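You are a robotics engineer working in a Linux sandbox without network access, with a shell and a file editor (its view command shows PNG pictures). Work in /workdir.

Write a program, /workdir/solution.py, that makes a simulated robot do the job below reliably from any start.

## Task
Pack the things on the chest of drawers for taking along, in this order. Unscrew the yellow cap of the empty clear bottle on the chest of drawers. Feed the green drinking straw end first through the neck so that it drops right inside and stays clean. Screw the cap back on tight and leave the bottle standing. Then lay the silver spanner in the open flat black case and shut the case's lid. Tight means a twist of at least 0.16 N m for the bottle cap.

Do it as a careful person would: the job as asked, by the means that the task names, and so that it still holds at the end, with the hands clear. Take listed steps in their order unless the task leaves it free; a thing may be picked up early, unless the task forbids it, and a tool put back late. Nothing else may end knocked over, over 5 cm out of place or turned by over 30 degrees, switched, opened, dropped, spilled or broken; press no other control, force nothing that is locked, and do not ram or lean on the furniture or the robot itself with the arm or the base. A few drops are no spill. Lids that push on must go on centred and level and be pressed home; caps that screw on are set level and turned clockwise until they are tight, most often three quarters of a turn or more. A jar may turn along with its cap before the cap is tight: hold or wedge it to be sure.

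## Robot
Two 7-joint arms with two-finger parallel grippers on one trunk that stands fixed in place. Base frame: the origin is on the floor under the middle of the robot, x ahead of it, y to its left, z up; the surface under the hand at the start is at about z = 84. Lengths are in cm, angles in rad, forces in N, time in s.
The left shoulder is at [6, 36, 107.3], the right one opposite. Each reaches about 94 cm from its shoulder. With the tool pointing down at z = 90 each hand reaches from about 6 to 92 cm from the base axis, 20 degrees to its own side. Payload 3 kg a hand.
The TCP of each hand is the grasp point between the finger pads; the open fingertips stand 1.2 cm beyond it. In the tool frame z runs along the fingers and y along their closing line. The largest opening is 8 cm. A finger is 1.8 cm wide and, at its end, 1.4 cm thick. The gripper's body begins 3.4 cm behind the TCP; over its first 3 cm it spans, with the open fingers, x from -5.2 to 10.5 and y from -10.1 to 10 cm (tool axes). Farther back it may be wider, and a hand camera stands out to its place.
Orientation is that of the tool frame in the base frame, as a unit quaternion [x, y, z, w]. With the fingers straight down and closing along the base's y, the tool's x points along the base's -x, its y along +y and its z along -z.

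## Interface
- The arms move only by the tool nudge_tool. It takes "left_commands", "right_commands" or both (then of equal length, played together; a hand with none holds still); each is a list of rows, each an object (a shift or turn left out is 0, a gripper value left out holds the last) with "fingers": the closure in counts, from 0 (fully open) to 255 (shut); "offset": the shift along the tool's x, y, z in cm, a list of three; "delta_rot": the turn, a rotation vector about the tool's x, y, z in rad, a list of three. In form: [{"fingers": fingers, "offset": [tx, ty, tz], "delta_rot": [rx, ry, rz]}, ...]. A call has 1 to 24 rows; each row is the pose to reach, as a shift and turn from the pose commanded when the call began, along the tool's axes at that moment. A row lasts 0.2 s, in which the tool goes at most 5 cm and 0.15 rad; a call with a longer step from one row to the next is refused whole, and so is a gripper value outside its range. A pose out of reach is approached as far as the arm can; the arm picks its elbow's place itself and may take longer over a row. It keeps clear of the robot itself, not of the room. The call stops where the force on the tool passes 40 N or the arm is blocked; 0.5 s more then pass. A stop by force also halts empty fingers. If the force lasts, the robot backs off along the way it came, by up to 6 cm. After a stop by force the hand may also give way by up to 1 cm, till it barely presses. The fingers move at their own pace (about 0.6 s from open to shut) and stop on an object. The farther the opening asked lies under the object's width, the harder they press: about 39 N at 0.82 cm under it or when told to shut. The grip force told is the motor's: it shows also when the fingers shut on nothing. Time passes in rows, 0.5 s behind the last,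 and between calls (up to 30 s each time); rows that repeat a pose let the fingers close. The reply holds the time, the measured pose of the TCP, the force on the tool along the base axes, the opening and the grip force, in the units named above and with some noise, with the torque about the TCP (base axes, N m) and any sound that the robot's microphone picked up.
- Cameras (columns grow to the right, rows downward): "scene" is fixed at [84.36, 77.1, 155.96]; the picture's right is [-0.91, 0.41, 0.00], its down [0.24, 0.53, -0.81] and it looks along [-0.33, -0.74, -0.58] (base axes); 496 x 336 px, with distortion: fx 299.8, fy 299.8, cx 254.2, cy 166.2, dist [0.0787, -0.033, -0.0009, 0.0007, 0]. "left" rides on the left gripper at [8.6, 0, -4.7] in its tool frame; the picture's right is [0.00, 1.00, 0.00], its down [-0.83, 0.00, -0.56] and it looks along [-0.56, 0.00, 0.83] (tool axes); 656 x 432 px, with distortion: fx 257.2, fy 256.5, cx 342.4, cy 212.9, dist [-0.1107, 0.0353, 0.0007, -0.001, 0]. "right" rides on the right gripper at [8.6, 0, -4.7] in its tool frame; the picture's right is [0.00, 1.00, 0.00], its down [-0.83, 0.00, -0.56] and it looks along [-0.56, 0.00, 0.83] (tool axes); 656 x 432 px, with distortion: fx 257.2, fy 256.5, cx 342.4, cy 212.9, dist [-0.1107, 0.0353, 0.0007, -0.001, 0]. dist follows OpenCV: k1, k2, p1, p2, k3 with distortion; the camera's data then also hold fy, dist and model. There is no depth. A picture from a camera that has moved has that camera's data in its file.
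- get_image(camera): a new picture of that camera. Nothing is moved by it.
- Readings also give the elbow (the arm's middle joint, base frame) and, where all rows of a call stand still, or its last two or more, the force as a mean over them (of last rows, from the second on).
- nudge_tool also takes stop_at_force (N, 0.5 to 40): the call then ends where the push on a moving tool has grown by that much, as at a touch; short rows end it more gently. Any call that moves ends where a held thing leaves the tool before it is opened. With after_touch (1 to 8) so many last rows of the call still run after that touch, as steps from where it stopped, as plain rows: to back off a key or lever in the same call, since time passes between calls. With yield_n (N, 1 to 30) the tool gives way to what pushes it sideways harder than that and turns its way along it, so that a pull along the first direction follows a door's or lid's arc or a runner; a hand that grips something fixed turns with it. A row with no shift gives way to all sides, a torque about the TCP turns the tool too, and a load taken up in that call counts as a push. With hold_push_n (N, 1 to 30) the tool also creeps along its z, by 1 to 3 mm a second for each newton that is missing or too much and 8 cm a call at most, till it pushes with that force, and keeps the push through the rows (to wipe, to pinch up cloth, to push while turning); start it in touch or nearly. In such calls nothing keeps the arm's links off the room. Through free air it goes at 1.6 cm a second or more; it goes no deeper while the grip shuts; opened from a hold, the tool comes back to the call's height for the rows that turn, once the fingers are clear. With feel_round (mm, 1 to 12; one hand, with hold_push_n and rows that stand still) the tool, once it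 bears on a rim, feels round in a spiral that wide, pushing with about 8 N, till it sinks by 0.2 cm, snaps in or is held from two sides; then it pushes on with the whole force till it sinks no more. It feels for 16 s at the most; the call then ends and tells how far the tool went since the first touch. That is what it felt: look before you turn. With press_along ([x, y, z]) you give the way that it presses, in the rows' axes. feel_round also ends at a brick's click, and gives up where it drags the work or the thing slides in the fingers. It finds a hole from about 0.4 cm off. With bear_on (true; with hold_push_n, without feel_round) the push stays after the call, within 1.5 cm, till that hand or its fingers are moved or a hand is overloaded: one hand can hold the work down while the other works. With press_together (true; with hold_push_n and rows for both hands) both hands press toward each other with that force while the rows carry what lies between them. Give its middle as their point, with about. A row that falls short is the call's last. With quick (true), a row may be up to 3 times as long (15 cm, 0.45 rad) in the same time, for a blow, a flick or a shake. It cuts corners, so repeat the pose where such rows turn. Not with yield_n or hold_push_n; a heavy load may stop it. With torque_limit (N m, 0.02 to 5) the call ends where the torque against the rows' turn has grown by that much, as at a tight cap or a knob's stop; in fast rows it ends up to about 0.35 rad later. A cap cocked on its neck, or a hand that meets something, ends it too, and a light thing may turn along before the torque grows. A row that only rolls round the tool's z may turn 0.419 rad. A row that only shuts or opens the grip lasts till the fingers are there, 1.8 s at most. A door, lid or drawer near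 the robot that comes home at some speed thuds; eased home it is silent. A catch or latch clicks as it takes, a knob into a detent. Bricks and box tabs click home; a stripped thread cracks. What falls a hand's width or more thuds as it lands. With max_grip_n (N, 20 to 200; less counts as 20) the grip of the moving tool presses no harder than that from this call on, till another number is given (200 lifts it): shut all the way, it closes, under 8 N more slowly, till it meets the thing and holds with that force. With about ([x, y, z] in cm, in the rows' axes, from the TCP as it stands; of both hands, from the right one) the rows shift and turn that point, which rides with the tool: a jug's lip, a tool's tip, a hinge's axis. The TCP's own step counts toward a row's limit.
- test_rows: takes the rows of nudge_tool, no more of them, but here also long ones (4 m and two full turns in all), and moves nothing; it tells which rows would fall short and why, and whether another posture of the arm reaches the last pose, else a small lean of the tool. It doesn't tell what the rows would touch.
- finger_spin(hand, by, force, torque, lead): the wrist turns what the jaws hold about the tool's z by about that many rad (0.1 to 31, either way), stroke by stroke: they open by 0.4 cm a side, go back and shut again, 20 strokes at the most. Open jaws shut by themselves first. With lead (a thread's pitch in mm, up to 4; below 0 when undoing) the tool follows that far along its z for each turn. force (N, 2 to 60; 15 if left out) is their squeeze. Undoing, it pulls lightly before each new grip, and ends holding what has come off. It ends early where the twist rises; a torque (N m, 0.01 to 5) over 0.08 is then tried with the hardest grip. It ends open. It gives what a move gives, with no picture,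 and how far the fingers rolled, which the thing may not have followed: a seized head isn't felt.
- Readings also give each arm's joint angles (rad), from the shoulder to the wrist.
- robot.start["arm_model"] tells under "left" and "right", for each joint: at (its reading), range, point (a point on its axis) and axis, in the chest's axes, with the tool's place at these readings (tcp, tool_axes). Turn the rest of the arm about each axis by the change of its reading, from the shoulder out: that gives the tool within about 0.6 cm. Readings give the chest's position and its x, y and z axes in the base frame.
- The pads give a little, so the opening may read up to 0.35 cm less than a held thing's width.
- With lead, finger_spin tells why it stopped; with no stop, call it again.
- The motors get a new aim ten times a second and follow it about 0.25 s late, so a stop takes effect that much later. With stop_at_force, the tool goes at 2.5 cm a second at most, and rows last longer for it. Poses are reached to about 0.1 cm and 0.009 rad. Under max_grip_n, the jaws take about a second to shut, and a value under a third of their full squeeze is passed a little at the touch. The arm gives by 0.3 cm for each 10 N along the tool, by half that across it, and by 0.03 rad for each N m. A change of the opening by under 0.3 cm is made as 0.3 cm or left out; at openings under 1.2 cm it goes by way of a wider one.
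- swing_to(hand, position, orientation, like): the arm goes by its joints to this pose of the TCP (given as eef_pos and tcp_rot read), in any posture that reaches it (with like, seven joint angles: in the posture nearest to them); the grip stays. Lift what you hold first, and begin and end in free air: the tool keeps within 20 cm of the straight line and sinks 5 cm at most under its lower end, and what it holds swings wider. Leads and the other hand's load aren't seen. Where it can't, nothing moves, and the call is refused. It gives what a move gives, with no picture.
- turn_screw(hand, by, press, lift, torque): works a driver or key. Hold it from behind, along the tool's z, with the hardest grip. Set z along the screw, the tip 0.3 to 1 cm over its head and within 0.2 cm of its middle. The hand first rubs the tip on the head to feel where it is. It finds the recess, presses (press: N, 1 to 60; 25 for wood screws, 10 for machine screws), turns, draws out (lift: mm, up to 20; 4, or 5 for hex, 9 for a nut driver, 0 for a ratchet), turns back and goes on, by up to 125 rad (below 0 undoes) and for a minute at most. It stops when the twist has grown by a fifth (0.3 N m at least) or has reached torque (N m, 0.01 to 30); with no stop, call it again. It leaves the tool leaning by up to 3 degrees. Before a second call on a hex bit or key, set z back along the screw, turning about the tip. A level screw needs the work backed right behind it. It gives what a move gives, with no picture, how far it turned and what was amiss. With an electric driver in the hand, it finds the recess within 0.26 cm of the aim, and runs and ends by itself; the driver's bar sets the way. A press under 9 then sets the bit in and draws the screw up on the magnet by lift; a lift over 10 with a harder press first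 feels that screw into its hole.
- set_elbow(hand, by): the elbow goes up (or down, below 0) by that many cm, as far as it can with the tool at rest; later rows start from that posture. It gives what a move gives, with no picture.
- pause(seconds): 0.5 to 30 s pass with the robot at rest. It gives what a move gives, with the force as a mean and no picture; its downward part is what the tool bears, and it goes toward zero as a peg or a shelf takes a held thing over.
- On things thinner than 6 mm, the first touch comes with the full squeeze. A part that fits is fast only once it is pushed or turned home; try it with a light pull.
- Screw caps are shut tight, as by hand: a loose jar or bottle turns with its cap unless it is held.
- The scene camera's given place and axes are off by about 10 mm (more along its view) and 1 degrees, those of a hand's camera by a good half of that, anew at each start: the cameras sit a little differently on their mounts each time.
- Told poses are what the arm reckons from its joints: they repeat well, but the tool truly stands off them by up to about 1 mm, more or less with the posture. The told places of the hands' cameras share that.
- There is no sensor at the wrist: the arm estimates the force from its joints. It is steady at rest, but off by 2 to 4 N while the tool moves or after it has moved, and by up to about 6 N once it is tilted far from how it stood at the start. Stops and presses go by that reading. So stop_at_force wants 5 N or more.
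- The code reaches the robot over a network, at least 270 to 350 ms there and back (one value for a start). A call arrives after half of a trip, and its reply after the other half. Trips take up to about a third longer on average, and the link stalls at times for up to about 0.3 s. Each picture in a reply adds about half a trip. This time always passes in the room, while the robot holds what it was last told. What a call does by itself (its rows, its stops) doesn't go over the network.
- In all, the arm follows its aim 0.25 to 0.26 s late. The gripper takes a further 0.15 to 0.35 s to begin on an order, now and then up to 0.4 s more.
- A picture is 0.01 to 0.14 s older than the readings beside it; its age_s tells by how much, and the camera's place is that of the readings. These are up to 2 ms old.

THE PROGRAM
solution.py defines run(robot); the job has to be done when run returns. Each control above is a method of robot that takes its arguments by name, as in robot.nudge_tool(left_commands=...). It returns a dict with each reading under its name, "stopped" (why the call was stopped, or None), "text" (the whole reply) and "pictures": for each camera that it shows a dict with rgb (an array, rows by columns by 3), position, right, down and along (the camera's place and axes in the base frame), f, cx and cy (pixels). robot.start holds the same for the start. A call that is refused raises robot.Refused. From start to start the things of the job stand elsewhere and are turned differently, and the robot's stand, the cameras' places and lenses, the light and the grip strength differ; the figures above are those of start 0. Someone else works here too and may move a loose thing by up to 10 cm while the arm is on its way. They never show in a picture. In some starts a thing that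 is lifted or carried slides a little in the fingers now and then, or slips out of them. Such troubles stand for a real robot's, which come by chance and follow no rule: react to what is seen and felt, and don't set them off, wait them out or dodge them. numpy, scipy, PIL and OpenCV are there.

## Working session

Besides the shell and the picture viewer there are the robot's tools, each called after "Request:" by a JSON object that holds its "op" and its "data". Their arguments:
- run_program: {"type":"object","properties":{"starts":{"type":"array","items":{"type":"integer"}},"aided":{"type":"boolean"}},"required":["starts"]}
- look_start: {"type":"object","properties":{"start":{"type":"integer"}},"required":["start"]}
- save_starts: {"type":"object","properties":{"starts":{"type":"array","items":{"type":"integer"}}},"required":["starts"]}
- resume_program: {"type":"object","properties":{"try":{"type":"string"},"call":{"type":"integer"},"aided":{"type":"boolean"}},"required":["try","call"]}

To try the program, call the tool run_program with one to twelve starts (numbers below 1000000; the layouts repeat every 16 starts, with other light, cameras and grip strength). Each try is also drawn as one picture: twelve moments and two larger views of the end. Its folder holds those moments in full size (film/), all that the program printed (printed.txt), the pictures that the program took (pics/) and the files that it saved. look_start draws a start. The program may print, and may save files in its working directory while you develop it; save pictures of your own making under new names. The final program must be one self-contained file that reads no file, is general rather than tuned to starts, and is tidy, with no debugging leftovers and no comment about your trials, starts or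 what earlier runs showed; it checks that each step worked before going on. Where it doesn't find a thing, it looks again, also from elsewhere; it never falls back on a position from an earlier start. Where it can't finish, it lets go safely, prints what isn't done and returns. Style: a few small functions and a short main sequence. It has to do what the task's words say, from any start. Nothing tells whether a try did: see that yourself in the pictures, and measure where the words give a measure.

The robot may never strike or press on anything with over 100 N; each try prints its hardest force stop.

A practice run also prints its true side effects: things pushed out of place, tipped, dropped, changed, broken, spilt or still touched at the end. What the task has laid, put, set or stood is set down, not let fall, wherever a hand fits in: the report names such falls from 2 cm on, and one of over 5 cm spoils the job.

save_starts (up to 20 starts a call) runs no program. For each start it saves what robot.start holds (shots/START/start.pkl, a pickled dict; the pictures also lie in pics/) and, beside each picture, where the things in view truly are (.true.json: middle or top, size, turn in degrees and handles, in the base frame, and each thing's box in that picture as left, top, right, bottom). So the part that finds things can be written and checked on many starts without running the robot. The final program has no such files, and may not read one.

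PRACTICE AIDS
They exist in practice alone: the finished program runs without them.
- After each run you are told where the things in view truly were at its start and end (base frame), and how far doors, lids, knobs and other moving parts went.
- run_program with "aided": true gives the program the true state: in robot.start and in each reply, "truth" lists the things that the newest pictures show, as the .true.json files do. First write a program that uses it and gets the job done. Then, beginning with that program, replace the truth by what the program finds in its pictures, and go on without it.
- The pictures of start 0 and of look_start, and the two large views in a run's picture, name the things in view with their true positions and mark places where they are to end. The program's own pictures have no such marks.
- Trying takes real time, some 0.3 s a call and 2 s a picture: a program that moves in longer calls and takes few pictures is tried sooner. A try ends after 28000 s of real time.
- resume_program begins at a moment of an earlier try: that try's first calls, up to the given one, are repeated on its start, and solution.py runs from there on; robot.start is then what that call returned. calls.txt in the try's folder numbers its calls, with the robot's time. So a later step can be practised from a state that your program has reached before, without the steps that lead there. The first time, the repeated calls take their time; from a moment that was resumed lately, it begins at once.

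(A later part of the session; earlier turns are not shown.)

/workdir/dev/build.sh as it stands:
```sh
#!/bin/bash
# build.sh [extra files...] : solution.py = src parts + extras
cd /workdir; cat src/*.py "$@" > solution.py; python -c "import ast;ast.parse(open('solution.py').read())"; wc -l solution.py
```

```bash
cd /workdir && cat src/b_arm.py src/c_see.py
```

```text
# ---------------------------------------------------------------- arms

NOTHING = np.zeros((0, 4))
Choice = namedtuple('Choice', 'index postures room')


class Arm:
    def __init__(self, cell, side):
        self.cell, self.side = cell, side
        self.chain = Chain(cell.read['arm_model'][side], np.array(cell.read['chest position']))
        self.shoulder = self.chain.points[1]
        self.mount = np.zeros(6)
        self.holds, self.load, self.grasp = None, NOTHING, None
        self.opening, self.retreat = 8., []

    def reading(self, name):
        return np.array(self.cell.read[f'{self.side}_{name}'])

    pos = property(lambda self: self.reading('eef_pos'))
    pose = property(lambda self: pose(self.pos, Rot.from_quat(self.reading('tcp_rot')).as_matrix()))
    q = property(lambda self: self.reading('joint angles'))
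    width = property(lambda self: float(self.reading('width')))
    gripping = property(lambda self: self.width > .4 and self.reading('grip_force') > .35)

    def balls(self, q):
        """Balls that cover the arm, its hand and its load in this posture."""
        hand = carried(np.vstack([HAND, finger_balls(self.width), self.load]), self.chain.forward(q)[0])
        return [np.concatenate(parts) for parts in zip(hand, self.chain.link_balls(q))]

    def solids(self, q):
        return [solid(centre, radius=radius) for centre, radius in zip(*self.balls(q))]

    def reaches(self, poses):
        local = np.einsum('...i,...ij->...j', self.shoulder - poses[..., :3, 3], poses[..., :3, :3])
        return np.hypot(local[..., 2] + 21, norm(local[..., :2]) - 8.8) < 71.3

    def hand_room(self, poses, solids, fingers):
        """The room round the hand; the fingers and their load need less of it."""
        body = gap(*carried(HAND, poses), [*solids, solid(self.shoulder - 15 * UP, (0, 0, 15), 10)])
        tips = gap(*carried(fingers, poses), solids)
        return np.minimum(body, np.where(tips < 0, tips, tips + 2))

    def plan(self, paths, costs, solids, width, enough=3.):
        """Choose one of many tool paths, and postures for it; None if none can be followed."""
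        index = np.flatnonzero(self.reaches(paths).all(1))
        room = np.zeros(len(paths))
        room[index] = np.minimum(self.hand_room(paths[index], solids, finger_balls(width)).min(1), enough)
        index = np.array([i for i in np.argsort(costs - room) if room[i] > .2][:90], int)
        if not len(index):
            return None
        seeds = self.chain.rest + RNG.normal(size=(max(5, 60 // len(index)), len(index), 7)) * [.7, .5, .7, .5, 1.5, .8, 1.5]
        seeds[0] = self.q
        index = np.tile(index, len(seeds))
        q, reached = self.chain.inverse(paths[index, 0], seeds.reshape(-1, 7), 45, .15)
        postures = [q]
        for k in range(1, paths.shape[1]):
            q, good = self.chain.inverse(paths[index, k], q, 8, .05)
            postures.append(q)
            reached &= good
        postures = np.stack(postures, 1)
        room = np.minimum(room[index], gap(*self.chain.link_balls(postures), solids).min(1))
        slack = np.minimum(postures - self.chain.low, self.chain.high - postures).min((1, 2))
        effort = (1.5 if self.holds else .25) * np.abs(postures[:, 0] - self.q).sum(1)
        effort += .3 * np.abs(postures[:, 0] - self.chain.rest)[:, :5].sum(1)
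        score = np.where(reached & (room > .2), room + 6 * np.minimum(slack, .4) - effort - costs[index], -np.inf)
        best = score.argmax()
        return Choice(index[best], postures[best], room[best]) if np.isfinite(score[best]) else None

    def route(self, goal, solids):
        """Postures from here to the goal, and those among them at which the way bends."""
        start, fingers = self.q, np.vstack([finger_balls(self.width), self.load])

        def postures(ways):
            knots = np.clip(ways.reshape(-1, 2, 7), self.chain.low + .1, self.chain.high - .1).swapaxes(0, 1)
            knots = [start + 0 * knots[0], *knots, goal + 0 * knots[0]]
            return np.concatenate([knots[0][:, None]] + [np.linspace(a, b, 9, axis=1)[:, 1:] for a, b in zip(knots, knots[1:])], 1)

        def room(q):
            return np.minimum(self.hand_room(self.chain.forward(q)[0], solids, fingers), gap(*self.chain.link_balls(q), solids))

        def lack(q):
            free = room(q)
            need = np.minimum(free[:, :1] + 5 * norm(q - start), free[:, -1:] + 5 * norm(q - goal)).clip(max=3.5)
            outside = self.cell.overhang(self.chain.forward(q)[0][..., :3, 3]) * bool(self.holds)
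            return np.maximum(need - free, 0).max(1) + .2 * (outside.max(1) - outside[:, [0, -1]].max(1))

        def score(ways):
            q = postures(ways)
            height = self.chain.forward(q)[0][..., 2, 3].max(1) if self.holds else 0
            return -lack(q) - .6 * norm(np.diff(q, axis=1)).sum(1) - .04 * height

        straight = np.linspace(start, goal, 4)[1:3].reshape(1, 14)
        if lack(postures(straight))[0] < .5:
            return postures(straight)[0], [24]
        for count in (80, 300, 600):
            bends = RNG.normal(size=(count, 7)) * np.linspace(0, .6 + count / 600, count)[:, None]
            way = postures(climb(score, straight + np.tile(bends, 2), .2, keep=2 + count // 150, rounds=5, tries=16)[0])
            free = room(way)[0]
            if free.min() > min(free[0], free[-1], 1.5) - .5:
                return way[0], [8, 16, 24]
        raise Trouble(f'there is no free way for the {self.side} arm')

    def travel(self, goal):
        """Go through free air to a posture, by the joints where the arm agrees, else in short straight lines."""
        if np.abs(goal - self.q).max() < .02:
            return
        postures, bends = self.route(goal, self.cell.solids(self))
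        here, self.retreat = 0, []
        while here < bends[-1]:
            bend = min(k for k in bends if k > here)
            first = here
            for here in sorted({min(here + n, bend) for n in (24, 12, 6, 3)}, reverse=True):
                if self.swing(postures[first:here + 1]):
                    break
            else:
                self.move(self.chain.forward(postures[here])[0])

    def swing(self, postures):
        """Go through postures in one swing; False if the arm would take another way, or none."""
        q, tools = postures[-1], self.chain.forward(postures)[0]
        tool, points = tools[-1], tools[:, :3, 3]
        bulge = points - np.linspace(points[0], points[-1], len(points))
        if norm(bulge).max() > 15 or points[:, 2].min() < points[[0, -1], 2].min() - 3.5:
            return False
        try:
            reply = self.cell.call('swing_to', hand=self.side, position=tool[:3, 3].tolist(),
                                   orientation=Rot.from_matrix(tool[:3, :3]).as_quat().tolist(), like=q.tolist())
        except self.cell.robot.Refused:
            return False
        check(not reply['stopped'], reply['stopped'])
        return True

    def move(self, *path, step=2.5, fingers=None, **options):
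        """Go in straight lines through these poses; tells whether a touch that was asked for ended the move."""
        poses = []
        for a, b in zip([self.pose, *path], path):
            shift, turn = (b - a)[:3, 3], Rot.from_matrix(b[:3, :3] @ a[:3, :3].T).as_rotvec()
            shares = np.linspace(0, 1, int(max(norm(shift) / step, norm(turn) / .12)) + 2)[1:]
            poses += [pose(a[:3, 3] + share * shift, turned(turn, share) @ a[:3, :3]) for share in shares]
        grip = {} if fingers is None else {'fingers': fingers}
        for first in range(0, len(poses), 24):
            rows = [{'offset': row[:3, 3].tolist(), 'delta_rot': Rot.from_matrix(row[:3, :3]).as_rotvec().tolist(), **grip}
                    for row in np.linalg.inv(self.pose) @ poses[first:first + 24]]
            reply = self.cell.call('nudge_tool', **{f'{self.side}_commands': rows}, **options)
            if reply['stopped']:
                check('stop_at_force' in options and 'force' in reply['stopped'], reply['stopped'])
                return True
        check(norm(self.pos - path[-1][:3, 3]) < 1, f'the {self.side} hand has not got to its aim')
        return False

    def lift(self, by, **options):
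        return self.move(shifted(self.pose, by * UP), **options)

    def touch(self, depth, force=5):
        """Go down slowly; tells whether something was met on the way."""
        return self.lift(-depth, step=.2, stop_at_force=force)

    def grip(self, closure, force=200):
        self.cell.call('nudge_tool', **{f'{self.side}_commands': [{'fingers': closure}]}, max_grip_n=force)
        return self.width

    def take(self, name, load, grasp):
        """Note a held thing: balls that cover it, and the tool's pose in its frame when it lies on the top."""
        self.holds, self.load, self.grasp, self.retreat = name, load, grasp, []

    def withdraw(self):
        """Go back out the way the hand came in."""
        path, self.retreat = self.retreat, []
        if path:
            self.move(*path)

    def let_go(self):
        self.holds, self.load = None, NOTHING
        self.grip(closure_for(self.opening))
        self.withdraw()

    def picture(self):
        return self.cell.picture(self.side)

    def look(self, target, sides=0., rise=1.1, roll=0., distance=36., avoid=()):
        """Bring the camera near one of these sides of a point, height angle, roll and distance; take a picture."""
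        wishes = grid(bearing(self.shoulder - target) + np.resize(sides, 300), [rise], [roll], [distance])
        misses = RNG.normal(size=(300, 4)) * np.linspace(0, 2.5, 300)[:, None]
        paths = np.array([[camera_pose(target, *view)] for view in wishes + misses * [.4, .17, .4, distance / 10]])
        costs = 2.5 * norm(misses) + .5 * self.cell.overhang(paths[:, 0, :3, 3]) * bool(self.holds)
        choice = self.plan(paths, costs, [*self.cell.solids(self), *avoid], self.width, enough=4)
        check(choice, f'there is no place for the {self.side} camera')
        self.travel(choice.postures[0])
        return self.picture()

    def park(self):
        """Get out of the other arm's way."""
        places = grid((20, 30), (40, 50, 60), (128, 138), (-.8, 0, .8))
        paths = np.array([[pose((x, y * np.sign(self.shoulder[1]), z), leaning(heading, 0.))] for x, y, z, heading in places])
        if norm(paths[:, 0, :3, 3] - self.pos).min() > 2:
            choice = self.plan(paths, .1 * (places[:, 0] - places[:, 1]), self.cell.solids(self), self.width, enough=10)
            check(choice, f'there is no place to park the {self.side} arm')
            self.travel(choice.postures[0])


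def closure_for(width):
    return round(255 * (1 - width / 8))


def camera_pose(target, heading, rise, roll, distance):
    """The tool pose in which the hand's camera looks at a point."""
    camera = leaning(heading + np.pi, np.pi / 2 - rise)
    rot = turned(camera[:, 2], roll) @ camera @ frame(np.array([-.56, 0, .83]), np.array([1., 0, 0])).T
    return pose(target - distance * camera[:, 2] - rot @ [8.6, 0, -4.7], rot)


# ---------------------------------------------------------------- pictures

def ramp(value, low, high):
    return np.clip((value - low) / (high - low), 0, 1)


def contrast(image):
    """How far each pixel stands out from its surroundings, so that glare does not count."""
    return image + 2.56 - cv2.medianBlur(np.uint8(np.clip(50 * image + 128, 0, 255)), 51) / 50


class View:
    """A picture with its camera; mount is the camera's turn and shift from where it is said to sit."""

    def __init__(self, picture, mount, robot_balls):
        self.rgb, self.mount, self.robot_balls = picture['rgb'], mount, robot_balls
        self.told_eye = np.array(picture['position'])
        self.told_axes = Rot.from_matrix(np.transpose([picture['right'], picture['down'], picture['along']])).as_matrix()
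        self.lens = np.array([[picture['f'], 0, picture['cx']], [0, picture['fy'], picture['cy']], [0, 0, 1]])
        self.dist = np.array(picture['dist'])
        self.wood = np.array([62., 51., 47.])
        self.cues = {}

    eye = property(lambda self: self.told_eye + self.told_axes @ self.mount[3:])
    axes = property(lambda self: self.told_axes @ turned(self.mount[:3], 1))

    def pixels(self, points):
        local = (points - self.eye) @ self.axes
        xy = local[..., :2] / np.maximum(local[..., 2:], .1)
        square = np.minimum((xy ** 2).sum(-1, keepdims=True), 4)
        k1, k2, p1, p2 = self.dist[:4]
        xy = xy * (1 + k1 * square + k2 * square ** 2 + 2 * (xy @ [p2, p1])[..., None]) + square * [p2, p1]
        return xy * self.lens.diagonal()[:2] + self.lens[:2, 2]

    def own_rays(self, pixels):
        xy = cv2.undistortPointsIter(np.float64(pixels).reshape(-1, 1, 2), self.lens, self.dist, None, None, (3, 30, 1e-6))
        return unit(np.insert(xy[:, 0], 2, 1, axis=1))

    def sample(self, image, points):
        return map_coordinates(image, np.moveaxis(self.pixels(points), -1, 0)[::-1], order=1)

    @cached_property
    def free(self):
        """1 where the robot is not in the picture."""
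        height, width = self.rgb.shape[:2]
        rays = self.own_rays(grid(np.arange(1.5, height, 4), np.arange(1.5, width, 4))[:, ::-1]) @ self.told_axes.T
        toward, radii = self.robot_balls[0] - self.told_eye, self.robot_balls[1] + .3
        outside = norm(toward) > radii + 1
        hidden = (rays @ toward[outside].T > np.sqrt(norm(toward[outside]) ** 2 - radii[outside] ** 2)).any(1)
        return cv2.resize(np.float32(~hidden).reshape(height // 4, width // 4), (width, height))

    @cached_property
    def features(self):
        grey = cv2.createCLAHE(3, (6, 4)).apply(cv2.cvtColor(self.rgb, cv2.COLOR_RGB2GRAY))
        sift = cv2.SIFT_create(1500, contrastThreshold=.015, enable_precise_upscale=True)
        points, marks = sift.detectAndCompute(grey, np.uint8(self.free > .9))
        return self.own_rays([p.pt for p in points]), np.sqrt(marks / marks.sum(1, keepdims=True))

    def learn_wood(self, chest):
        """Take the colour of the chest's top in this picture as the measure of all colours."""
        points = np.insert(placed(grid(np.arange(-21, 21), np.arange(-38, 38)), chest), 2, TOP, axis=1)
        points = points[self.sample(self.free * self.cue('brown'), points) > .5]
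        if len(points) > 100:
            self.wood = np.array([np.median(self.sample(np.float32(self.rgb[..., i]), points)) for i in range(3)])
        self.cues = {}

    def cue(self, name):
        if name not in self.cues:
            smooth = cv2.GaussianBlur(np.float32(self.rgb), (0, 0), 1.5 if name in ('brown', 'black') else .6)
            self.cues[name] = np.float32(CUES[name](*np.log((smooth + 4) / (self.wood + 4)).transpose(2, 0, 1)))
        return self.cues[name]


CUES = {
    'brown': lambda r, g, b: ramp(r - b, -.2, -.1) * ramp(r - b, .4, .3) * ramp(g, .7, .4) * ramp(g, -.7, -.5),
    'blue': lambda r, g, b: ramp(b - r, .4, .7),
    'white': lambda r, g, b: ramp(np.minimum(r, b), .3, .7),
    'black': lambda r, g, b: ramp(r, -.1, -.4) * ramp(b - r, .7, .5) * ramp(b - r, .07, .19),
    'yellow': lambda r, g, b: ramp(np.minimum(r, g) - b, .35, .65) * ramp(r - g, .45, .3),
    'green': lambda r, g, b: ramp(g - np.maximum(r, b), .15, .45),
    'greenish': lambda r, g, b: ramp(g - np.maximum(r, b), .04, .14),
    'greenness': lambda r, g, b: g - (r + b) / 2,
    'steel': lambda r, g, b: ramp(contrast(2 * b - r), .12, .5) * ramp(g - np.maximum(r, b), .25, .1),
    'light': lambda r, g, b: np.maximum(r, b - .25),
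    'pale': lambda r, g, b: (r + g) / 2,
}


def calibrate(views):
    """The mount that makes the rays to the same marks in a hand's pictures meet."""
    pairs = []
    for (i, a), (j, b) in itertools.combinations(enumerate(views), 2):
        for best, second in cv2.BFMatcher().knnMatch(a.features[1], b.features[1], k=2):
            if best.distance < .8 * second.distance:
                pairs.append((i, j, a.features[0][best.queryIdx], b.features[0][best.trainIdx]))
    check(len(pairs) > 50, 'the pictures have too little in common')
    first, second, rays_a, rays_b = map(np.array, zip(*pairs))
    told_axes, told_eyes = np.array([v.told_axes for v in views]), np.array([v.told_eye for v in views])

    def misses(mount):
        axes, eyes = told_axes @ turned(mount[:3], 1), told_eyes + told_axes @ mount[3:]
        a, b = np.einsum('nij,nj->ni', axes[first], rays_a), np.einsum('nij,nj->ni', axes[second], rays_b)
        base = unit(eyes[second] - eyes[first])
        return 257 * (np.cross(base, a) * b).sum(1) / np.hypot(norm(np.cross(base, a)), norm(np.cross(base, b)))

    mount, usual = np.zeros(6), np.array([.01] * 3 + [1] * 3)
    for pixels in (8, 3, 1, .5):
        near = np.abs(misses(mount)) < 4 * pixels
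        fit = least_squares(lambda m: np.r_[misses(m)[near], .3 * m / usual], mount, loss='cauchy', f_scale=pixels, x_scale=usual)
        mount = fit.x
    return mount, (.5 * np.sqrt(np.linalg.inv(fit.jac.T @ fit.jac).diagonal()) / usual).max()


# ---------------------------------------------------------------- finding things

def layer(views, cue, z, ticks):
    """What the views show of a cue on a level plane, sharp and blurred."""
    points = np.stack([*np.meshgrid(*ticks, indexing='ij'), np.full((len(ticks[0]), len(ticks[1])), z)], -1)
    total, seen = .003, .01
    for view in views:
        shown = cv2.remap(np.dstack([view.cue(cue) * view.free, view.free]), np.float32(view.pixels(points)), None, cv2.INTER_LINEAR)
        total, seen = total + shown[..., 0], seen + shown[..., 1]
    return total / seen, cv2.GaussianBlur(total / seen, (0, 0), 3)


def flat_score(model, fine, views, places):
    """A function that scores a level model at places like these.

    A model is a list of (cue, height, groups of points, weight); of each, the group that shows the cue most counts.
    """
    reach = max(norm(part[2][0]).max() for part in model) + 3
    low, high = places[:, :2].min(0) - reach, places[:, :2].max(0) + reach
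    ticks = [np.arange(a, b, fine) for a, b in zip(low, high)]
    layers = {key: layer(views, *key, ticks) for key in {part[:2] for part in model}}

    def score(blurred, trial):
        def shown(image, points):
            return map_coordinates(image, np.moveaxis(placed(points, trial) - low, -1, 0) / fine, order=1, mode='nearest').mean(-1)

        return sum(weight * np.max([shown(layers[cue, z][blurred], points) for points in groups], 0)
                   for cue, z, groups, weight in model)

    return score


def refine(score, places, step):
    """Search with the blurred score, again along the best place's heading, and then near it with the sharp score."""
    step = np.array(step)
    for slide in (10, 0):
        best = climb(partial(score, True), places, 1.5 * step, rounds=6, tries=20)[0]
        noise = RNG.normal(size=(200, 3)) * np.linspace(0, 1, 200)[:, None]
        places = best + step * noise + np.outer(RNG.normal(size=200), slide * step[0] * flat(best[2])) * bool(step[2])
    return climb(partial(score, False), places, step / 2, keep=2, rounds=9)


def outline(half, count):
    along = np.linspace(-1, 1, count)
    return np.vstack([grid(along, (-1, 1)), grid((-1, 1), along[1:-1])]) * half


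def ring(radius, count=16):
    return radius * flat(np.arange(count) * 2 * np.pi / count)[:, :2]


def rod_model(cue, length, shaft, head, flank):
    along, end = np.linspace(-1, 1, 13) * (length / 2 - 2), length / 2 * np.array([1, -1])
    parts = [([grid(along, (-shaft, shaft))], .7), ([grid(along[::2], (side,)) for side in (-flank, flank)], -.7),
             ([grid(np.outer(end, 1 - np.array([.6, 1.4, 2.4]) / length).ravel(), (-head, head))], .3),
             ([grid(end * (1 + .8 / length), (-head, head))], -.3)]
    return [(cue, TOP + .35, groups, weight) for groups, weight in parts]


CHEST_MODEL = [('brown', TOP, [outline(CHEST - 1, 12)], 1), ('brown', TOP, [outline(CHEST + 1, 12)], -.7),
               ('brown', TOP, [grid(range(-18, 19, 6), range(-35, 36, 7))], 3),
               ('blue', TOP, [grid(CHEST[0] + np.array([3, 6]), range(-36, 37, 8))], 1)]
FAN_MODEL = [('white', TOP + 2, [np.vstack([ring(9), ring(5, 8)])], 1), ('white', TOP + 2, [ring(13)], -.6)]
STRAW_MODEL = rod_model('green', STRAW_LENGTH, .12, .12, .9)
SPANNER_MODEL = rod_model('steel', SPANNER_LENGTH, .3, .75, 1.6)
BODY = np.array([(2.5, 3.15, 0), (4, 3.15, 0), (6, 3.15, 0), (8.5, 3.15, 0), (10.5, 3.03, 0), (12, 3.03, 0), (14, 3.17, 0),
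                 (15.5, 3.17, -.06), (16.8, 3, -.2), (18, 2.7, -.35), (19, 2.25, -.55), (19.8, 1.7, -.7)]) + [TOP, 0, 0]
RIM_SLOPES = -np.array([0, .12, .25, .45, .7, 1.1, 1.7, 2.6])
CAP_EDGES = np.vstack([grid([CAP + .75], [1.55], RIM_SLOPES), grid([CAP - .75], [1.55], -RIM_SLOPES)])
NECK_EDGES = grid([NECK], [1.3], RIM_SLOPES)
BOX_EDGES = np.array([p for p in grid(*[(-1, -.4, .4, 1)] * 2, (-1, 1)) if np.abs(p[:2]).max() == 1])


def yellow_edge(inner, outer):
    return np.tanh(1.5 * np.maximum(inner - outer, 0))


def clear_edge(inner, outer):
    """Clear plastic is paler than a dark ground, and a little darker than a light one."""
    light = ramp(outer, .55, .85)
    return (1 - light) * np.tanh(2.5 * np.maximum(inner - outer, 0)) + light * np.tanh(10 * (outer - inner)) * ramp(inner, .4, .6)


def round_score(views, cue, judge, profile, blurred, places):
    """How well a cue just inside and just outside its outline speaks for an upright round thing.

    Its profile is a list of (height, radius, slope).
    """
    height, radius, slope = profile.T
    total, seen = 0, len(profile) / 2
    for view in views:
        toward = view.eye[:2] - places[:, :2]
        cosine = (radius + slope * (view.eye[2] - height)) / norm(toward)[:, None]
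        around = bearing(toward)[:, None] + np.multiply.outer([1, -1], np.arccos(np.clip(cosine, -1, 1)))
        edge = places[:, None] * [1, 1, 0] + radius[:, None] * flat(around) + height[:, None] * UP
        outward = (.5 if blurred else .12) * unit(flat(around) - slope[:, None] * UP)
        weight = view.sample(view.free, edge) * (np.abs(cosine) < 1)
        shown = judge(view.sample(view.cue(cue), edge - outward), view.sample(view.cue(cue), edge + outward))
        total, seen = total + (weight * shown).sum((0, 2)), seen + weight.sum((0, 2))
    return total / seen


def bottle_score(views, capped, blurred, places):
    body = round_score(views, 'pale', clear_edge, BODY, blurred, places)
    if capped:
        return .6 * body + .4 * round_score(views, 'yellow', yellow_edge, CAP_EDGES, blurred, places)
    return .5 * body + .3 * round_score(views, 'pale', clear_edge, NECK_EDGES, blurred, places)


def cap_score(views, blurred, places):
    return round_score(views, 'yellow', yellow_edge, CAP_EDGES + [LOOSE_CAP - CAP, 0, 0], blurred, places)


def case_score(views, lid, blurred, places):
    """How much blacker and darker it is just inside the case's outline than just outside."""
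    boxes = [solid((0, 0, TOP + 1.7), (*CASE, 1.7)), *lid_solids(np.zeros(3), lid)]
    margin = 1.2 if blurred else .35
    inner = np.vstack([centre + (BOX_EDGES * np.maximum(half - margin, 0)) @ axes.T for centre, half, _, axes in boxes])
    outer = np.vstack([centre + (BOX_EDGES * (half + margin)) @ axes.T for centre, half, _, axes in boxes])
    rot, origin = yawed(places[:, 2]), places * [1, 1, 0]
    points = origin[:, None] + np.stack([inner, outer])[:, None] @ rot.swapaxes(1, 2)
    total, seen = 0, 3
    for view in views:
        eye = np.einsum('ni,nij->nj', view.eye - origin, rot)[:, None]
        beside = True
        for centre, half, _, axes in boxes:
            start, way = (eye - centre) @ axes, (outer - eye) @ axes + 1e-9
            spread = (half + margin / 2) / np.abs(way)
            beside = beside & ((-start / way - spread).max(-1) > (-start / way + spread).min(-1))
        free, black, light = (view.sample(image, points) for image in (view.free, view.cue('black'), view.cue('light')))
        weights = np.array([free[0], free[1] * beside, free[0] * free[1] * beside])
        shown = [black[0] - .5, .5 - black[1], np.tanh(5 * (light[1] - light[0]))]
        total, seen = total + (weights * shown).sum(-1), seen + weights.sum(-1)
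    return [.3, .3, .7] @ (total / seen)
```

```bash
cd /workdir && cat src/a_geo.py; cat dev/dbg.py dev/inject.py dev/f1.py dev/tr.sh dev/ed.py
```

```text
"""Put a straw into a bottle and a spanner into a case, with two arms.

The left hand holds the bottle while the right one works the cap. Lengths are in cm, in the base frame.
The place of a thing on the chest of drawers is (x, y, heading).
"""
import itertools
from collections import namedtuple
from contextlib import contextmanager
from functools import cached_property, partial

import cv2
import numpy as np
from scipy.ndimage import map_coordinates
from scipy.optimize import least_squares
from scipy.spatial.transform import Rotation as Rot

UP = np.array([0., 0., 1.])
RNG = np.random.default_rng(0)

TOP = 84.0
CHEST = np.array([22.2, 39.5])
CASE = np.array([9.5, 6.25])
RIM, LID_LENGTH, LID_DEPTH, LID_OPEN, LID_DOWN = TOP + 3.4, 12.5, 1.5, np.radians(115), .04
NECK, CAP, LOOSE_CAP = TOP + 22.4, TOP + 21.95, TOP + .75
STRAW_LENGTH, SPANNER_LENGTH = 21.4, 13.9
FINGERTIP = 1.2


class Trouble(Exception):
    """A step did not go as it should."""


def check(condition, words):
    if not condition:
        raise Trouble(words)


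# ---------------------------------------------------------------- geometry

def norm(v):
    return np.linalg.norm(v, axis=-1)


def unit(v):
    return np.asarray(v, float) / norm(v)[..., None]


def flat(heading):
    return np.stack([np.cos(heading), np.sin(heading), 0. * heading], -1)


def bearing(v):
    return np.arctan2(v[..., 1], v[..., 0])


def at(place, z):
    return np.array([place[0], place[1], z])


def frame(z, x):
    """Axes with this z, and with their x as near to the given one as can be."""
    y = unit(np.cross(z, x))
    z = unit(z) + 0 * y
    return np.stack([np.cross(y, z), y, z], -1)


def yawed(heading):
    return frame(UP, flat(heading))


def turned(axis, angle):
    return Rot.from_rotvec(np.multiply(axis, angle)).as_matrix()


def pose(pos, rot):
    matrix = np.eye(4)
    matrix[:3, 3], matrix[:3, :3] = pos, rot
    return matrix


def shifted(poses, by):
    return poses + pose(by, np.eye(3)) - np.eye(4)


def stand(place):
    """Takes poses from a thing's own frame to the base frame."""
    return pose(at(place, 0), yawed(place[2]))


def leaning(heading, lean):
    """Tool axes: the fingers lean from straight down toward a heading, with the camera behind and below them."""
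    return frame(np.sin(lean) * flat(heading) - np.cos(lean) * UP, -np.cos(lean) * flat(heading) - np.sin(lean) * UP)


def grid(*values):
    return np.array(list(itertools.product(*values)), float)


def placed(points, places):
    """Where the (x, y) points of a model lie when it stands at each of these places."""
    x, y, heading = np.moveaxis(places, -1, 0)[..., None]
    c, s = np.cos(heading), np.sin(heading)
    return np.stack([x + c * points[:, 0] - s * points[:, 1], y + s * points[:, 0] + c * points[:, 1]], -1)


def climb(score, starts, step, keep=6, rounds=14, tries=40):
    """Improve the best starts by ever smaller random steps; gives the best result and its score."""
    values = np.concatenate([score(part) for part in np.array_split(starts, 1 + len(starts) // 4000)])
    best = starts[np.argsort(-values)[:keep]]
    for shrink in .75 ** np.arange(rounds):
        noise = RNG.normal(size=(len(best), tries, starts.shape[1]))
        noise[:, 0] = 0
        trial = best[:, None] + shrink * np.multiply(step, noise)
        values = score(trial.reshape(-1, starts.shape[1])).reshape(len(best), tries)
        best = trial[np.arange(len(best)), values.argmax(1)]
    return best[values.max(1).argmax()], values.max()


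# ---------------------------------------------------------------- shapes of the things

def solid(centre, half=(0, 0, 0), radius=0., axes=np.eye(3)):
    """A box, grown all round by a radius."""
    return np.array(centre, float), np.array(half, float), radius, axes


def gap(centres, radii, solids):
    """The least distance between a set of balls and the solids."""
    least = np.full(centres.shape[:-2], 99.)
    for centre, half, radius, axes in solids:
        over = np.abs((centres - centre) @ axes) - half
        distance = norm(np.maximum(over, 0)) + np.minimum(over.max(-1), 0)
        least = np.minimum(least, (distance - radii - radius).min(-1))
    return least


def chest_solids(place):
    """The chest, the wall behind it and the hooks high on that wall."""
    axes = yawed(place[2])
    wall = at(place, 0) + (CHEST[0] + 2) * axes[:, 0]
    return [solid(at(place, TOP / 2), (*CHEST, TOP / 2), 0, axes),
            solid(wall + axes @ [50, 0, 100], (50, 200, 200), 0, axes),
            solid(wall + axes @ [0, -100, 140], (9, 45, 3), 5, axes)]


def fan_solids(place):
    """The fan's foot and head, and the socket on the wall near it."""
    axes = yawed(place[2])
    return [solid(at(place, TOP), (7, 7, 1), 4, axes), solid(at(place, TOP + 26.5), radius=18),
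            solid(at(place, TOP + 20) + 21 * axes[:, 0], (4.5, 23, 5), 0, axes)]


def bottle_solids(place):
    return [solid(at(place, TOP + 8.5), (0, 0, 8), 3.2), solid(at(place, NECK - 3), (0, 0, 2), 1.7)]


def headroom(place):
    """The room that a hand needs over the bottle to turn the cap."""
    return [solid(at(place, CAP + 16), radius=12)]


def lid_frame(place, angle):
    """The middle of the hinge, and axes along the hinge, out to the lid's edge and into the lid."""
    along, back, _ = yawed(place[2]).T
    out = np.sin(angle) * UP - np.cos(angle) * back
    return at(place, RIM) + 6.4 * back, np.stack([along, out, np.cross(along, out)], -1)


def lid_solids(place, angle):
    hinge, axes = lid_frame(place, angle)
    return [solid(hinge + axes @ [0, LID_LENGTH / 2, -LID_DEPTH / 2], (CASE[0], LID_LENGTH / 2, LID_DEPTH / 2), 0, axes)]


def tray_solids(place):
    axes = yawed(place[2])
    walls = [((side * (CASE[0] - .2), 0, 0), (.2, CASE[1], 3.4)) for side in (1, -1)]
    walls += [((0, side * (CASE[1] - .2), 0), (CASE[0], .2, 3.4)) for side in (1, -1)]
    return [solid(at(place, TOP) + axes @ centre, half, 0, axes) for centre, half in walls]


def rod_solids(place, length, radius):
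    return [solid(at(place, TOP), (length / 2, 0, 0), radius, yawed(place[2]))]


TRUNK = [solid((0, 0, 110), (0, 0, 50), 6), solid((4, 0, 70), (14, 50, 4))]
HAND = np.array([(0, y, z, 2.15) for y in np.linspace(-8.2, 8.2, 7) for z in (-5.5, -8.6)]
                + [(-4.2, 0, -6.2, 2.1), (9.3, 0, -6.3, 2.5), (5.5, 0, -8.3, 1.4), (0, 7, -12.5, 2.5),
                   (0, -7, -12.5, 2.5), (0, 0, -13.5, 4.8), (0, 0, -19, 5), (0, 0, -25, 5)])
LINK_RADII = np.array([9, 10, 7, 6.5, 5, 5, 5.5, 5.5, 5.5])


def finger_balls(width):
    return np.array([(0, side * (width / 2 + r), z, r) for side in (1, -1) for z, r in ((.45, .72), (-1, 1), (-2.5, 1.25))])


def carried(balls, poses):
    """Centres and radii of balls that ride with a tool."""
    return poses[..., None, :3, 3] + balls[:, :3] @ poses[..., :3, :3].swapaxes(-1, -2), balls[:, 3]


# ---------------------------------------------------------------- kinematics

class Chain:
    """The joints of an arm; every method takes many postures at once."""

    def __init__(self, model, origin):
        self.inward = -np.sign(model['point'][0][1])
        self.rest = np.array(model['at'])
        self.low, self.high = np.array(model['range']).T
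        self.points = np.array([*model['point'], model['tcp']]) + origin
        self.axes = unit(np.array(model['axis']))
        self.tool = Rot.from_matrix(np.transpose(model['tool_axes'])).as_matrix()
        self.skew = np.cross(np.eye(3), self.axes[:, None])

    def forward(self, q):
        """The tool's pose, and the joints' points and axes."""
        change = (q - self.rest)[..., None, None]
        turns = np.eye(3) + np.sin(change) * self.skew + (1 - np.cos(change)) * (self.skew @ self.skew)
        rot, pos, points, axes = np.eye(3), self.points[0] + np.zeros(q.shape[:-1] + (3,)), [], []
        for i, link in enumerate(np.diff(self.points, axis=0)):
            rot = rot @ turns[..., i, :, :]
            points.append(pos)
            axes.append(rot @ self.axes[i])
            pos = pos + rot @ link
        tool = np.eye(4) + np.zeros(q.shape[:-1] + (1, 1))
        tool[..., :3, 3], tool[..., :3, :3] = pos, rot @ self.tool
        return tool, np.stack(points, -2), np.stack(axes, -2)

    def inverse(self, poses, q, steps, margin):
        """Postures near q for these tool poses, and which of them get there."""
        for _ in range(steps):
            tool, points, axes = self.forward(q)
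            turn = Rot.from_matrix(poses[..., :3, :3] @ tool[:, :3, :3].swapaxes(1, 2)).as_rotvec()
            error = np.hstack([(poses - tool)[:, :3, 3] / 30, turn])
            jacobian = np.concatenate([np.cross(axes, tool[:, None, :3, 3] - points) / 30, axes], -1)
            aim = error * np.minimum(1, .5 / (norm(error) + 1e-9))[:, None]
            move = jacobian @ np.linalg.solve(jacobian.swapaxes(1, 2) @ jacobian + 2e-3 * np.eye(6), aim[..., None])
            q = np.clip(q + move[..., 0], self.low + margin, self.high - margin)
        return q, norm(error) < 5e-3

    def link_balls(self, q):
        tool, points, axes = self.forward(q)
        shoulder, elbow, wrist, side = points[..., 0, :], points[..., 3, :], points[..., 5, :], self.inward * axes[..., 5, :]
        back = unit(elbow - wrist)
        forearm = [wrist + b * back + s * side for b, s in ((28, 0), (20, 0), (16, 8), (8, 8), (0, 8), (0, 0))]
        return np.stack([(shoulder + elbow) / 2, elbow, *forearm, (wrist + tool[..., :3, :] @ [0, 0, -20.7, 1]) / 2], -2), LINK_RADII


# ================================================================ debugging add-on
import pickle, time as _time
np.set_printoptions(precision=2, suppress=True, linewidth=200)
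LOG, TRUTH = [], {}
_call, _view = Cell.call, Cell.view
def _dcall(self, control, **a):
    try: r = _call(self, control, **a)
    except self.robot.Refused as e:
        open('trace.txt', 'a').write(f'REFUSED {control} {str(e)[:200]}\n'); raise
    side = a.get('hand') or ('left' if 'left_commands' in a or a.get('camera') == 'left' else 'right')
    import sys; f = sys._getframe(1); names = []
    while f and f.f_code.co_name != 'run': names.append(f.f_code.co_name); f = f.f_back
    extra = {k: v for k, v in r.items() if not k.startswith(('left', 'right', 'chest')) and k not in ('t', 'text', 'pictures', 'truth') and v}
    opts = {k: v for k, v in a.items() if k not in ('hand', 'position', 'orientation', 'like') and 'commands' not in k}
    self.n = getattr(self, 'n', 0) + 1; reply, r = r, self.read
    open('trace.txt', 'a').write(f"{self.n} t{r['t']} {'<'.join(n for n in names if n[0] != '<')[:60]} {side[0].upper()} {opts or ''} {r[side + '_eef_pos']} F{r[side + '_wrist_force']} w{r[side + '_width']} g{r[side + '_grip_force']} {extra or ''}"
        + (f" dq{np.abs(np.array(a['like']) - r[side + '_joint angles']).max():.2f}" if 'like' in a else '') + (f' pic{len(LOG)}' if control == 'get_image' else '') + '\n')
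    return reply
def _dview(self, camera, reply):
    v = _view(self, camera, reply)
    import sys; f = sys._getframe(1); names = []
    while f and f.f_code.co_name != 'run': names.append(f.f_code.co_name); f = f.f_back
    for t in reply.get('truth', []): TRUTH[t['name'] + ('/top' if 'top' in t else '')] = dict(t, t=self.read['t'])
    LOG.append(dict(cam=camera, tag='<'.join(n for n in names[1:] if n[0] != '<' and n != 'picture')[:40], pic=reply['pictures'][camera], balls=v.robot_balls, mount=v.mount.copy(),
                    truth=dict(TRUTH), places=dict(self.places), lid=self.lid, read={k: x for k, x in self.read.items() if k not in ('pictures', 'truth', 'text')}))
    pickle.dump(LOG[-1], open('log.pkls', 'ab'))
    LOG[-1] = None
    return v
Cell.call, Cell.view = _dcall, _dview
_print = print
def print(*a, **k):
    import sys, traceback
    _print(*a, **k); open('trace.txt', 'a').write('REFUSED ---- ' + ' '.join(map(str, a))[:150] + '\n')
    e = sys.exc_info()[1]
    if e is not None and not isinstance(e, Trouble): _print(traceback.format_exc()[-900:])

# ---- fault injection
_run = run
def run(robot):
    layout = true_cell(robot).layout
    fault = FAULTS.get(layout); done = []; rng = np.random.default_rng(layout + SEED)
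    G = globals()
    def shift(cell, name):
        real = cell.places[name]
        for _ in range(2000):
            p = real + rng.uniform(4, 10) * flat(rng.uniform(0, 6.3))
            r = {'bottle': 4.5, 'case': 10, 'straw': 4, 'spanner': 6}[name]
            if cell.overhang(p, r) == 0 and gap(at(p, TOP + 2)[None], r, cell.things(name, 'chest')) > 0: break
        cell.places[name] = p; cell.work_spot = None if cell.work_spot is None else cell.places['bottle']
        print('INJECT', name, (real - p)[:2].round(1))
    def wrap(fn, when, act, after=False):
        old = G[fn]
        def new(cell, *a, **k):
            hit = not done and when(cell, *a)
            if hit: done.append(1)
            if hit and not after: act(cell, *a)
            r = old(cell, *a, **k)
            if hit and after: act(cell, *a)
            return r
        new.__name__ = fn; G[fn] = new
    def drop(name, n):
        old = Arm.swing; count = []
        def swing(self, postures):
            r = old(self, postures)
            if r and self.holds == name:
                count.append(1)
                if len(count) == n:
                    print('INJECT drop', name, self.pos); self.grip(100); self.grip(255 if name != 'straw' else closure_for(.6))
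            return r
        Arm.swing = swing
    yes = lambda *a: True
    if fault == 'b1': wrap('approach', lambda c, a, o: o.thing == 'bottle', lambda c, *a: shift(c, 'bottle'))
    if fault == 'b2': wrap('pick_straw', yes, lambda c, *a: shift(c, 'bottle'), True)
    if fault == 'b3': wrap('screw_cap_on', yes, lambda c, *a: shift(c, 'bottle'))
    if fault == 's': wrap('pick_straw', yes, lambda c, *a: shift(c, 'straw'))
    if fault == 'sp': wrap('pick_spanner', yes, lambda c, *a: shift(c, 'spanner'))
    if fault == 'c1': wrap('pick_spanner', yes, lambda c, *a: shift(c, 'case'), True)
    if fault == 'c2': wrap('lower_lid', yes, lambda c, *a: shift(c, 'case'))
    if fault and fault[0] == 'd': drop(fault[2:], int(fault[1]))
    _run(robot)
SEED=0; FAULTS={1:'b1',2:'b2',4:'b3',5:'s',6:'c1',8:'c2',3:'d1straw',12:'d1cap',9:'d1spanner',10:'d1spanner',11:'sp',7:'d2straw'}
#!/bin/bash
# tr.sh RUN from to : compact trace
awk -v a=$2 -v b=$3 '$1=="REFUSED"{if(p)print substr($0,1,90);next} {p=($1>=a&&$1<=b)} p' /workdir/runs/$1/trace.txt | sed -e 's/<attempt//; s/<attemp\b//; s/, the commanded.*//; s/; the commanded pose.*//' -e "s/{'camera': '[a-z]*'} //; s/'//g; s/stopped in row/row/; s/the force on the tool changed by as much as was asked/FORCE/; s/, /,/g" | sed -E "s/(move|swing|picture|grip|lift|travel)<(picture<|travel<|lift<)?/\1</; s/\{max_grip_n: 200\} //" | cut -c1-${4:-190}
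import os; os.chdir('/workdir/src')
A,B,C,D,E,F='a_geo.py b_arm.py c_see.py d_cell.py e_ways.py f_job.py'.split()
def sub(p,a,b,new):
    s=open(p).read(); i=s.index(a); j=s.index(b,i) if b else len(s); open(p,'w').write(s[:i]+new+s[j:])
def rep(p,a,b):
    s=open(p).read(); assert a in s,a; open(p,'w').write(s.replace(a,b))
```

```bash
cd /workdir && dev/build.sh && cat runs/035_start51/printed.txt | head -30; grep -n "INJECT" runs/035_start51/trace.txt; cat dev/logs.py dev/t_srch.py dev/common.py; ls runs/035_start51
```

```text
1506 solution.py
INJECT drop straw [ 65.24   5.55 108.84]
feed_straw: the straw is not to be seen in the hand
feed_straw: the straw is not to be seen
Done.
83:REFUSED ---- INJECT drop straw [ 65.24   5.55 108.84]
import pickle,glob,sys
sys.path.insert(0,'/workdir/dev')
exec(''.join(open(f).read() for f in sorted(glob.glob('/workdir/src/*.py'))))
np.set_printoptions(precision=2,suppress=True,linewidth=200)
def readlog(run):
    out=[]; f=open(glob.glob(f'/workdir/runs/{run}/log.pkls')[0],'rb')
    while True:
        try: out.append(pickle.load(f))
        except EOFError: return out
def mkviews(log,mounts=None,chest=None):
    if mounts is None:
        mounts={l['cam']:l['mount'] for l in log}
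    V=[View(l['pic'],mounts[l['cam']],l['balls']) for l in log]
    chest=log[-1]['places']['chest'] if chest is None else chest
    for v in V: v.learn_wood(chest)
    return V
def sheet(ims,cols=3,w=656,gamma=.75,name='/workdir/dev/s.png'):
    h=w*ims[0].shape[0]//ims[0].shape[1]
    ims=[cv2.resize(i,(w,h),interpolation=cv2.INTER_AREA if w<i.shape[1] else cv2.INTER_CUBIC) for i in ims]
    while len(ims)%cols: ims.append(np.zeros_like(ims[0]))
    im=np.vstack([np.hstack(ims[i:i+cols]) for i in range(0,len(ims),cols)])
    cv2.imwrite(name,(255*(im/255)**gamma).astype(np.uint8))
def label(im,t):
    im=np.ascontiguousarray(im); cv2.putText(im,t,(5,22),0,.7,(0,255,255),2); return im
if __name__=='__main__':
    log=readlog(sys.argv[1]); idx=eval(sys.argv[2]) if len(sys.argv)>2 else range(len(log))
    sheet([label(log[i]['pic']['rgb'][:,:,::-1],f"{i} {log[i]['cam'][0]} {log[i]['tag']}") for i in idx],int(sys.argv[3]) if len(sys.argv)>3 else 3,int(sys.argv[4]) if len(sys.argv)>4 else 600)
from logs import *
import types
for run in sorted(glob.glob('/workdir/runs/'+sys.argv[1]+'*/log.pkls')):
    run=run.split('/')[-2]; log=readlog(run); out=[]
    ok=[('search' in l['tag'] or 'look_at_bottle' in l['tag']) and 'empty bottle' in l['truth'] and l['truth']['empty bottle']['t']==l['read']['t'] and l['read']['right_width']>2.8 for l in log]
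    i=15
    while i<len(log)-2:
        if not all(ok[i:i+3]): i+=1; continue
        l=log[i+2]; V=mkviews(log[i:i+3]); p=np.r_[l['truth']['empty bottle']['centre'][:2],0]; capped=l['read']['right_width']>3.3
        cell=types.SimpleNamespace(places=l['places']); places=Cell.anywhere(cell,.8)
        sc=partial(bottle_score,V,capped)
        q,here=refine(sc,places[norm(places-p)<2],(.3,.3,0))
        r,there=refine(lambda b,t:sc(b,t)-9*(norm(t-p)<2),places,(.3,.3,0))
        a,s=refine(sc,places,(.3,.3,0))
        out.append(f"{i}{'c'*capped}:{here:.2f}/{there:.2f}/e{norm(a-p):.1f}"); i+=3
    print(run[4:],*out)
import json,pickle,numpy as np,cv2
from scipy.spatial.transform import Rotation as Rot
np.set_printoptions(precision=2,suppress=True,linewidth=160)
def load(s):
    d=pickle.load(open(f'/workdir/shots/{s}/start.pkl','rb'))
    T={}
    for c in ['scene','left','right']:
        for t in json.load(open(f'/workdir/shots/{s}/pics/000_{c}.true.json'))['things']: T[t['name']]=t
    return d,T
def proj(p,P):
    R=np.array([p['right'],p['down'],p['along']]); q=(np.asarray(P)-p['position'])@R.T
    z=np.maximum(q[...,2],1e-3); x=q[...,0]/z; y=q[...,1]/z; r=np.minimum(x*x+y*y,9)
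    k1,k2,p1,p2,k3=p['dist']; g=1+k1*r+k2*r*r+k3*r**3
    return np.stack([p['f']*(x*g+2*p1*x*y+p2*(r+2*x*x))+p['cx'],p['fy']*(y*g+p1*(r+2*y*y)+2*p2*x*y)+p['cy']],-1)
calls.txt
film
film.png
log.pkls
pics
printed.txt
solution.py
trace.txt
```

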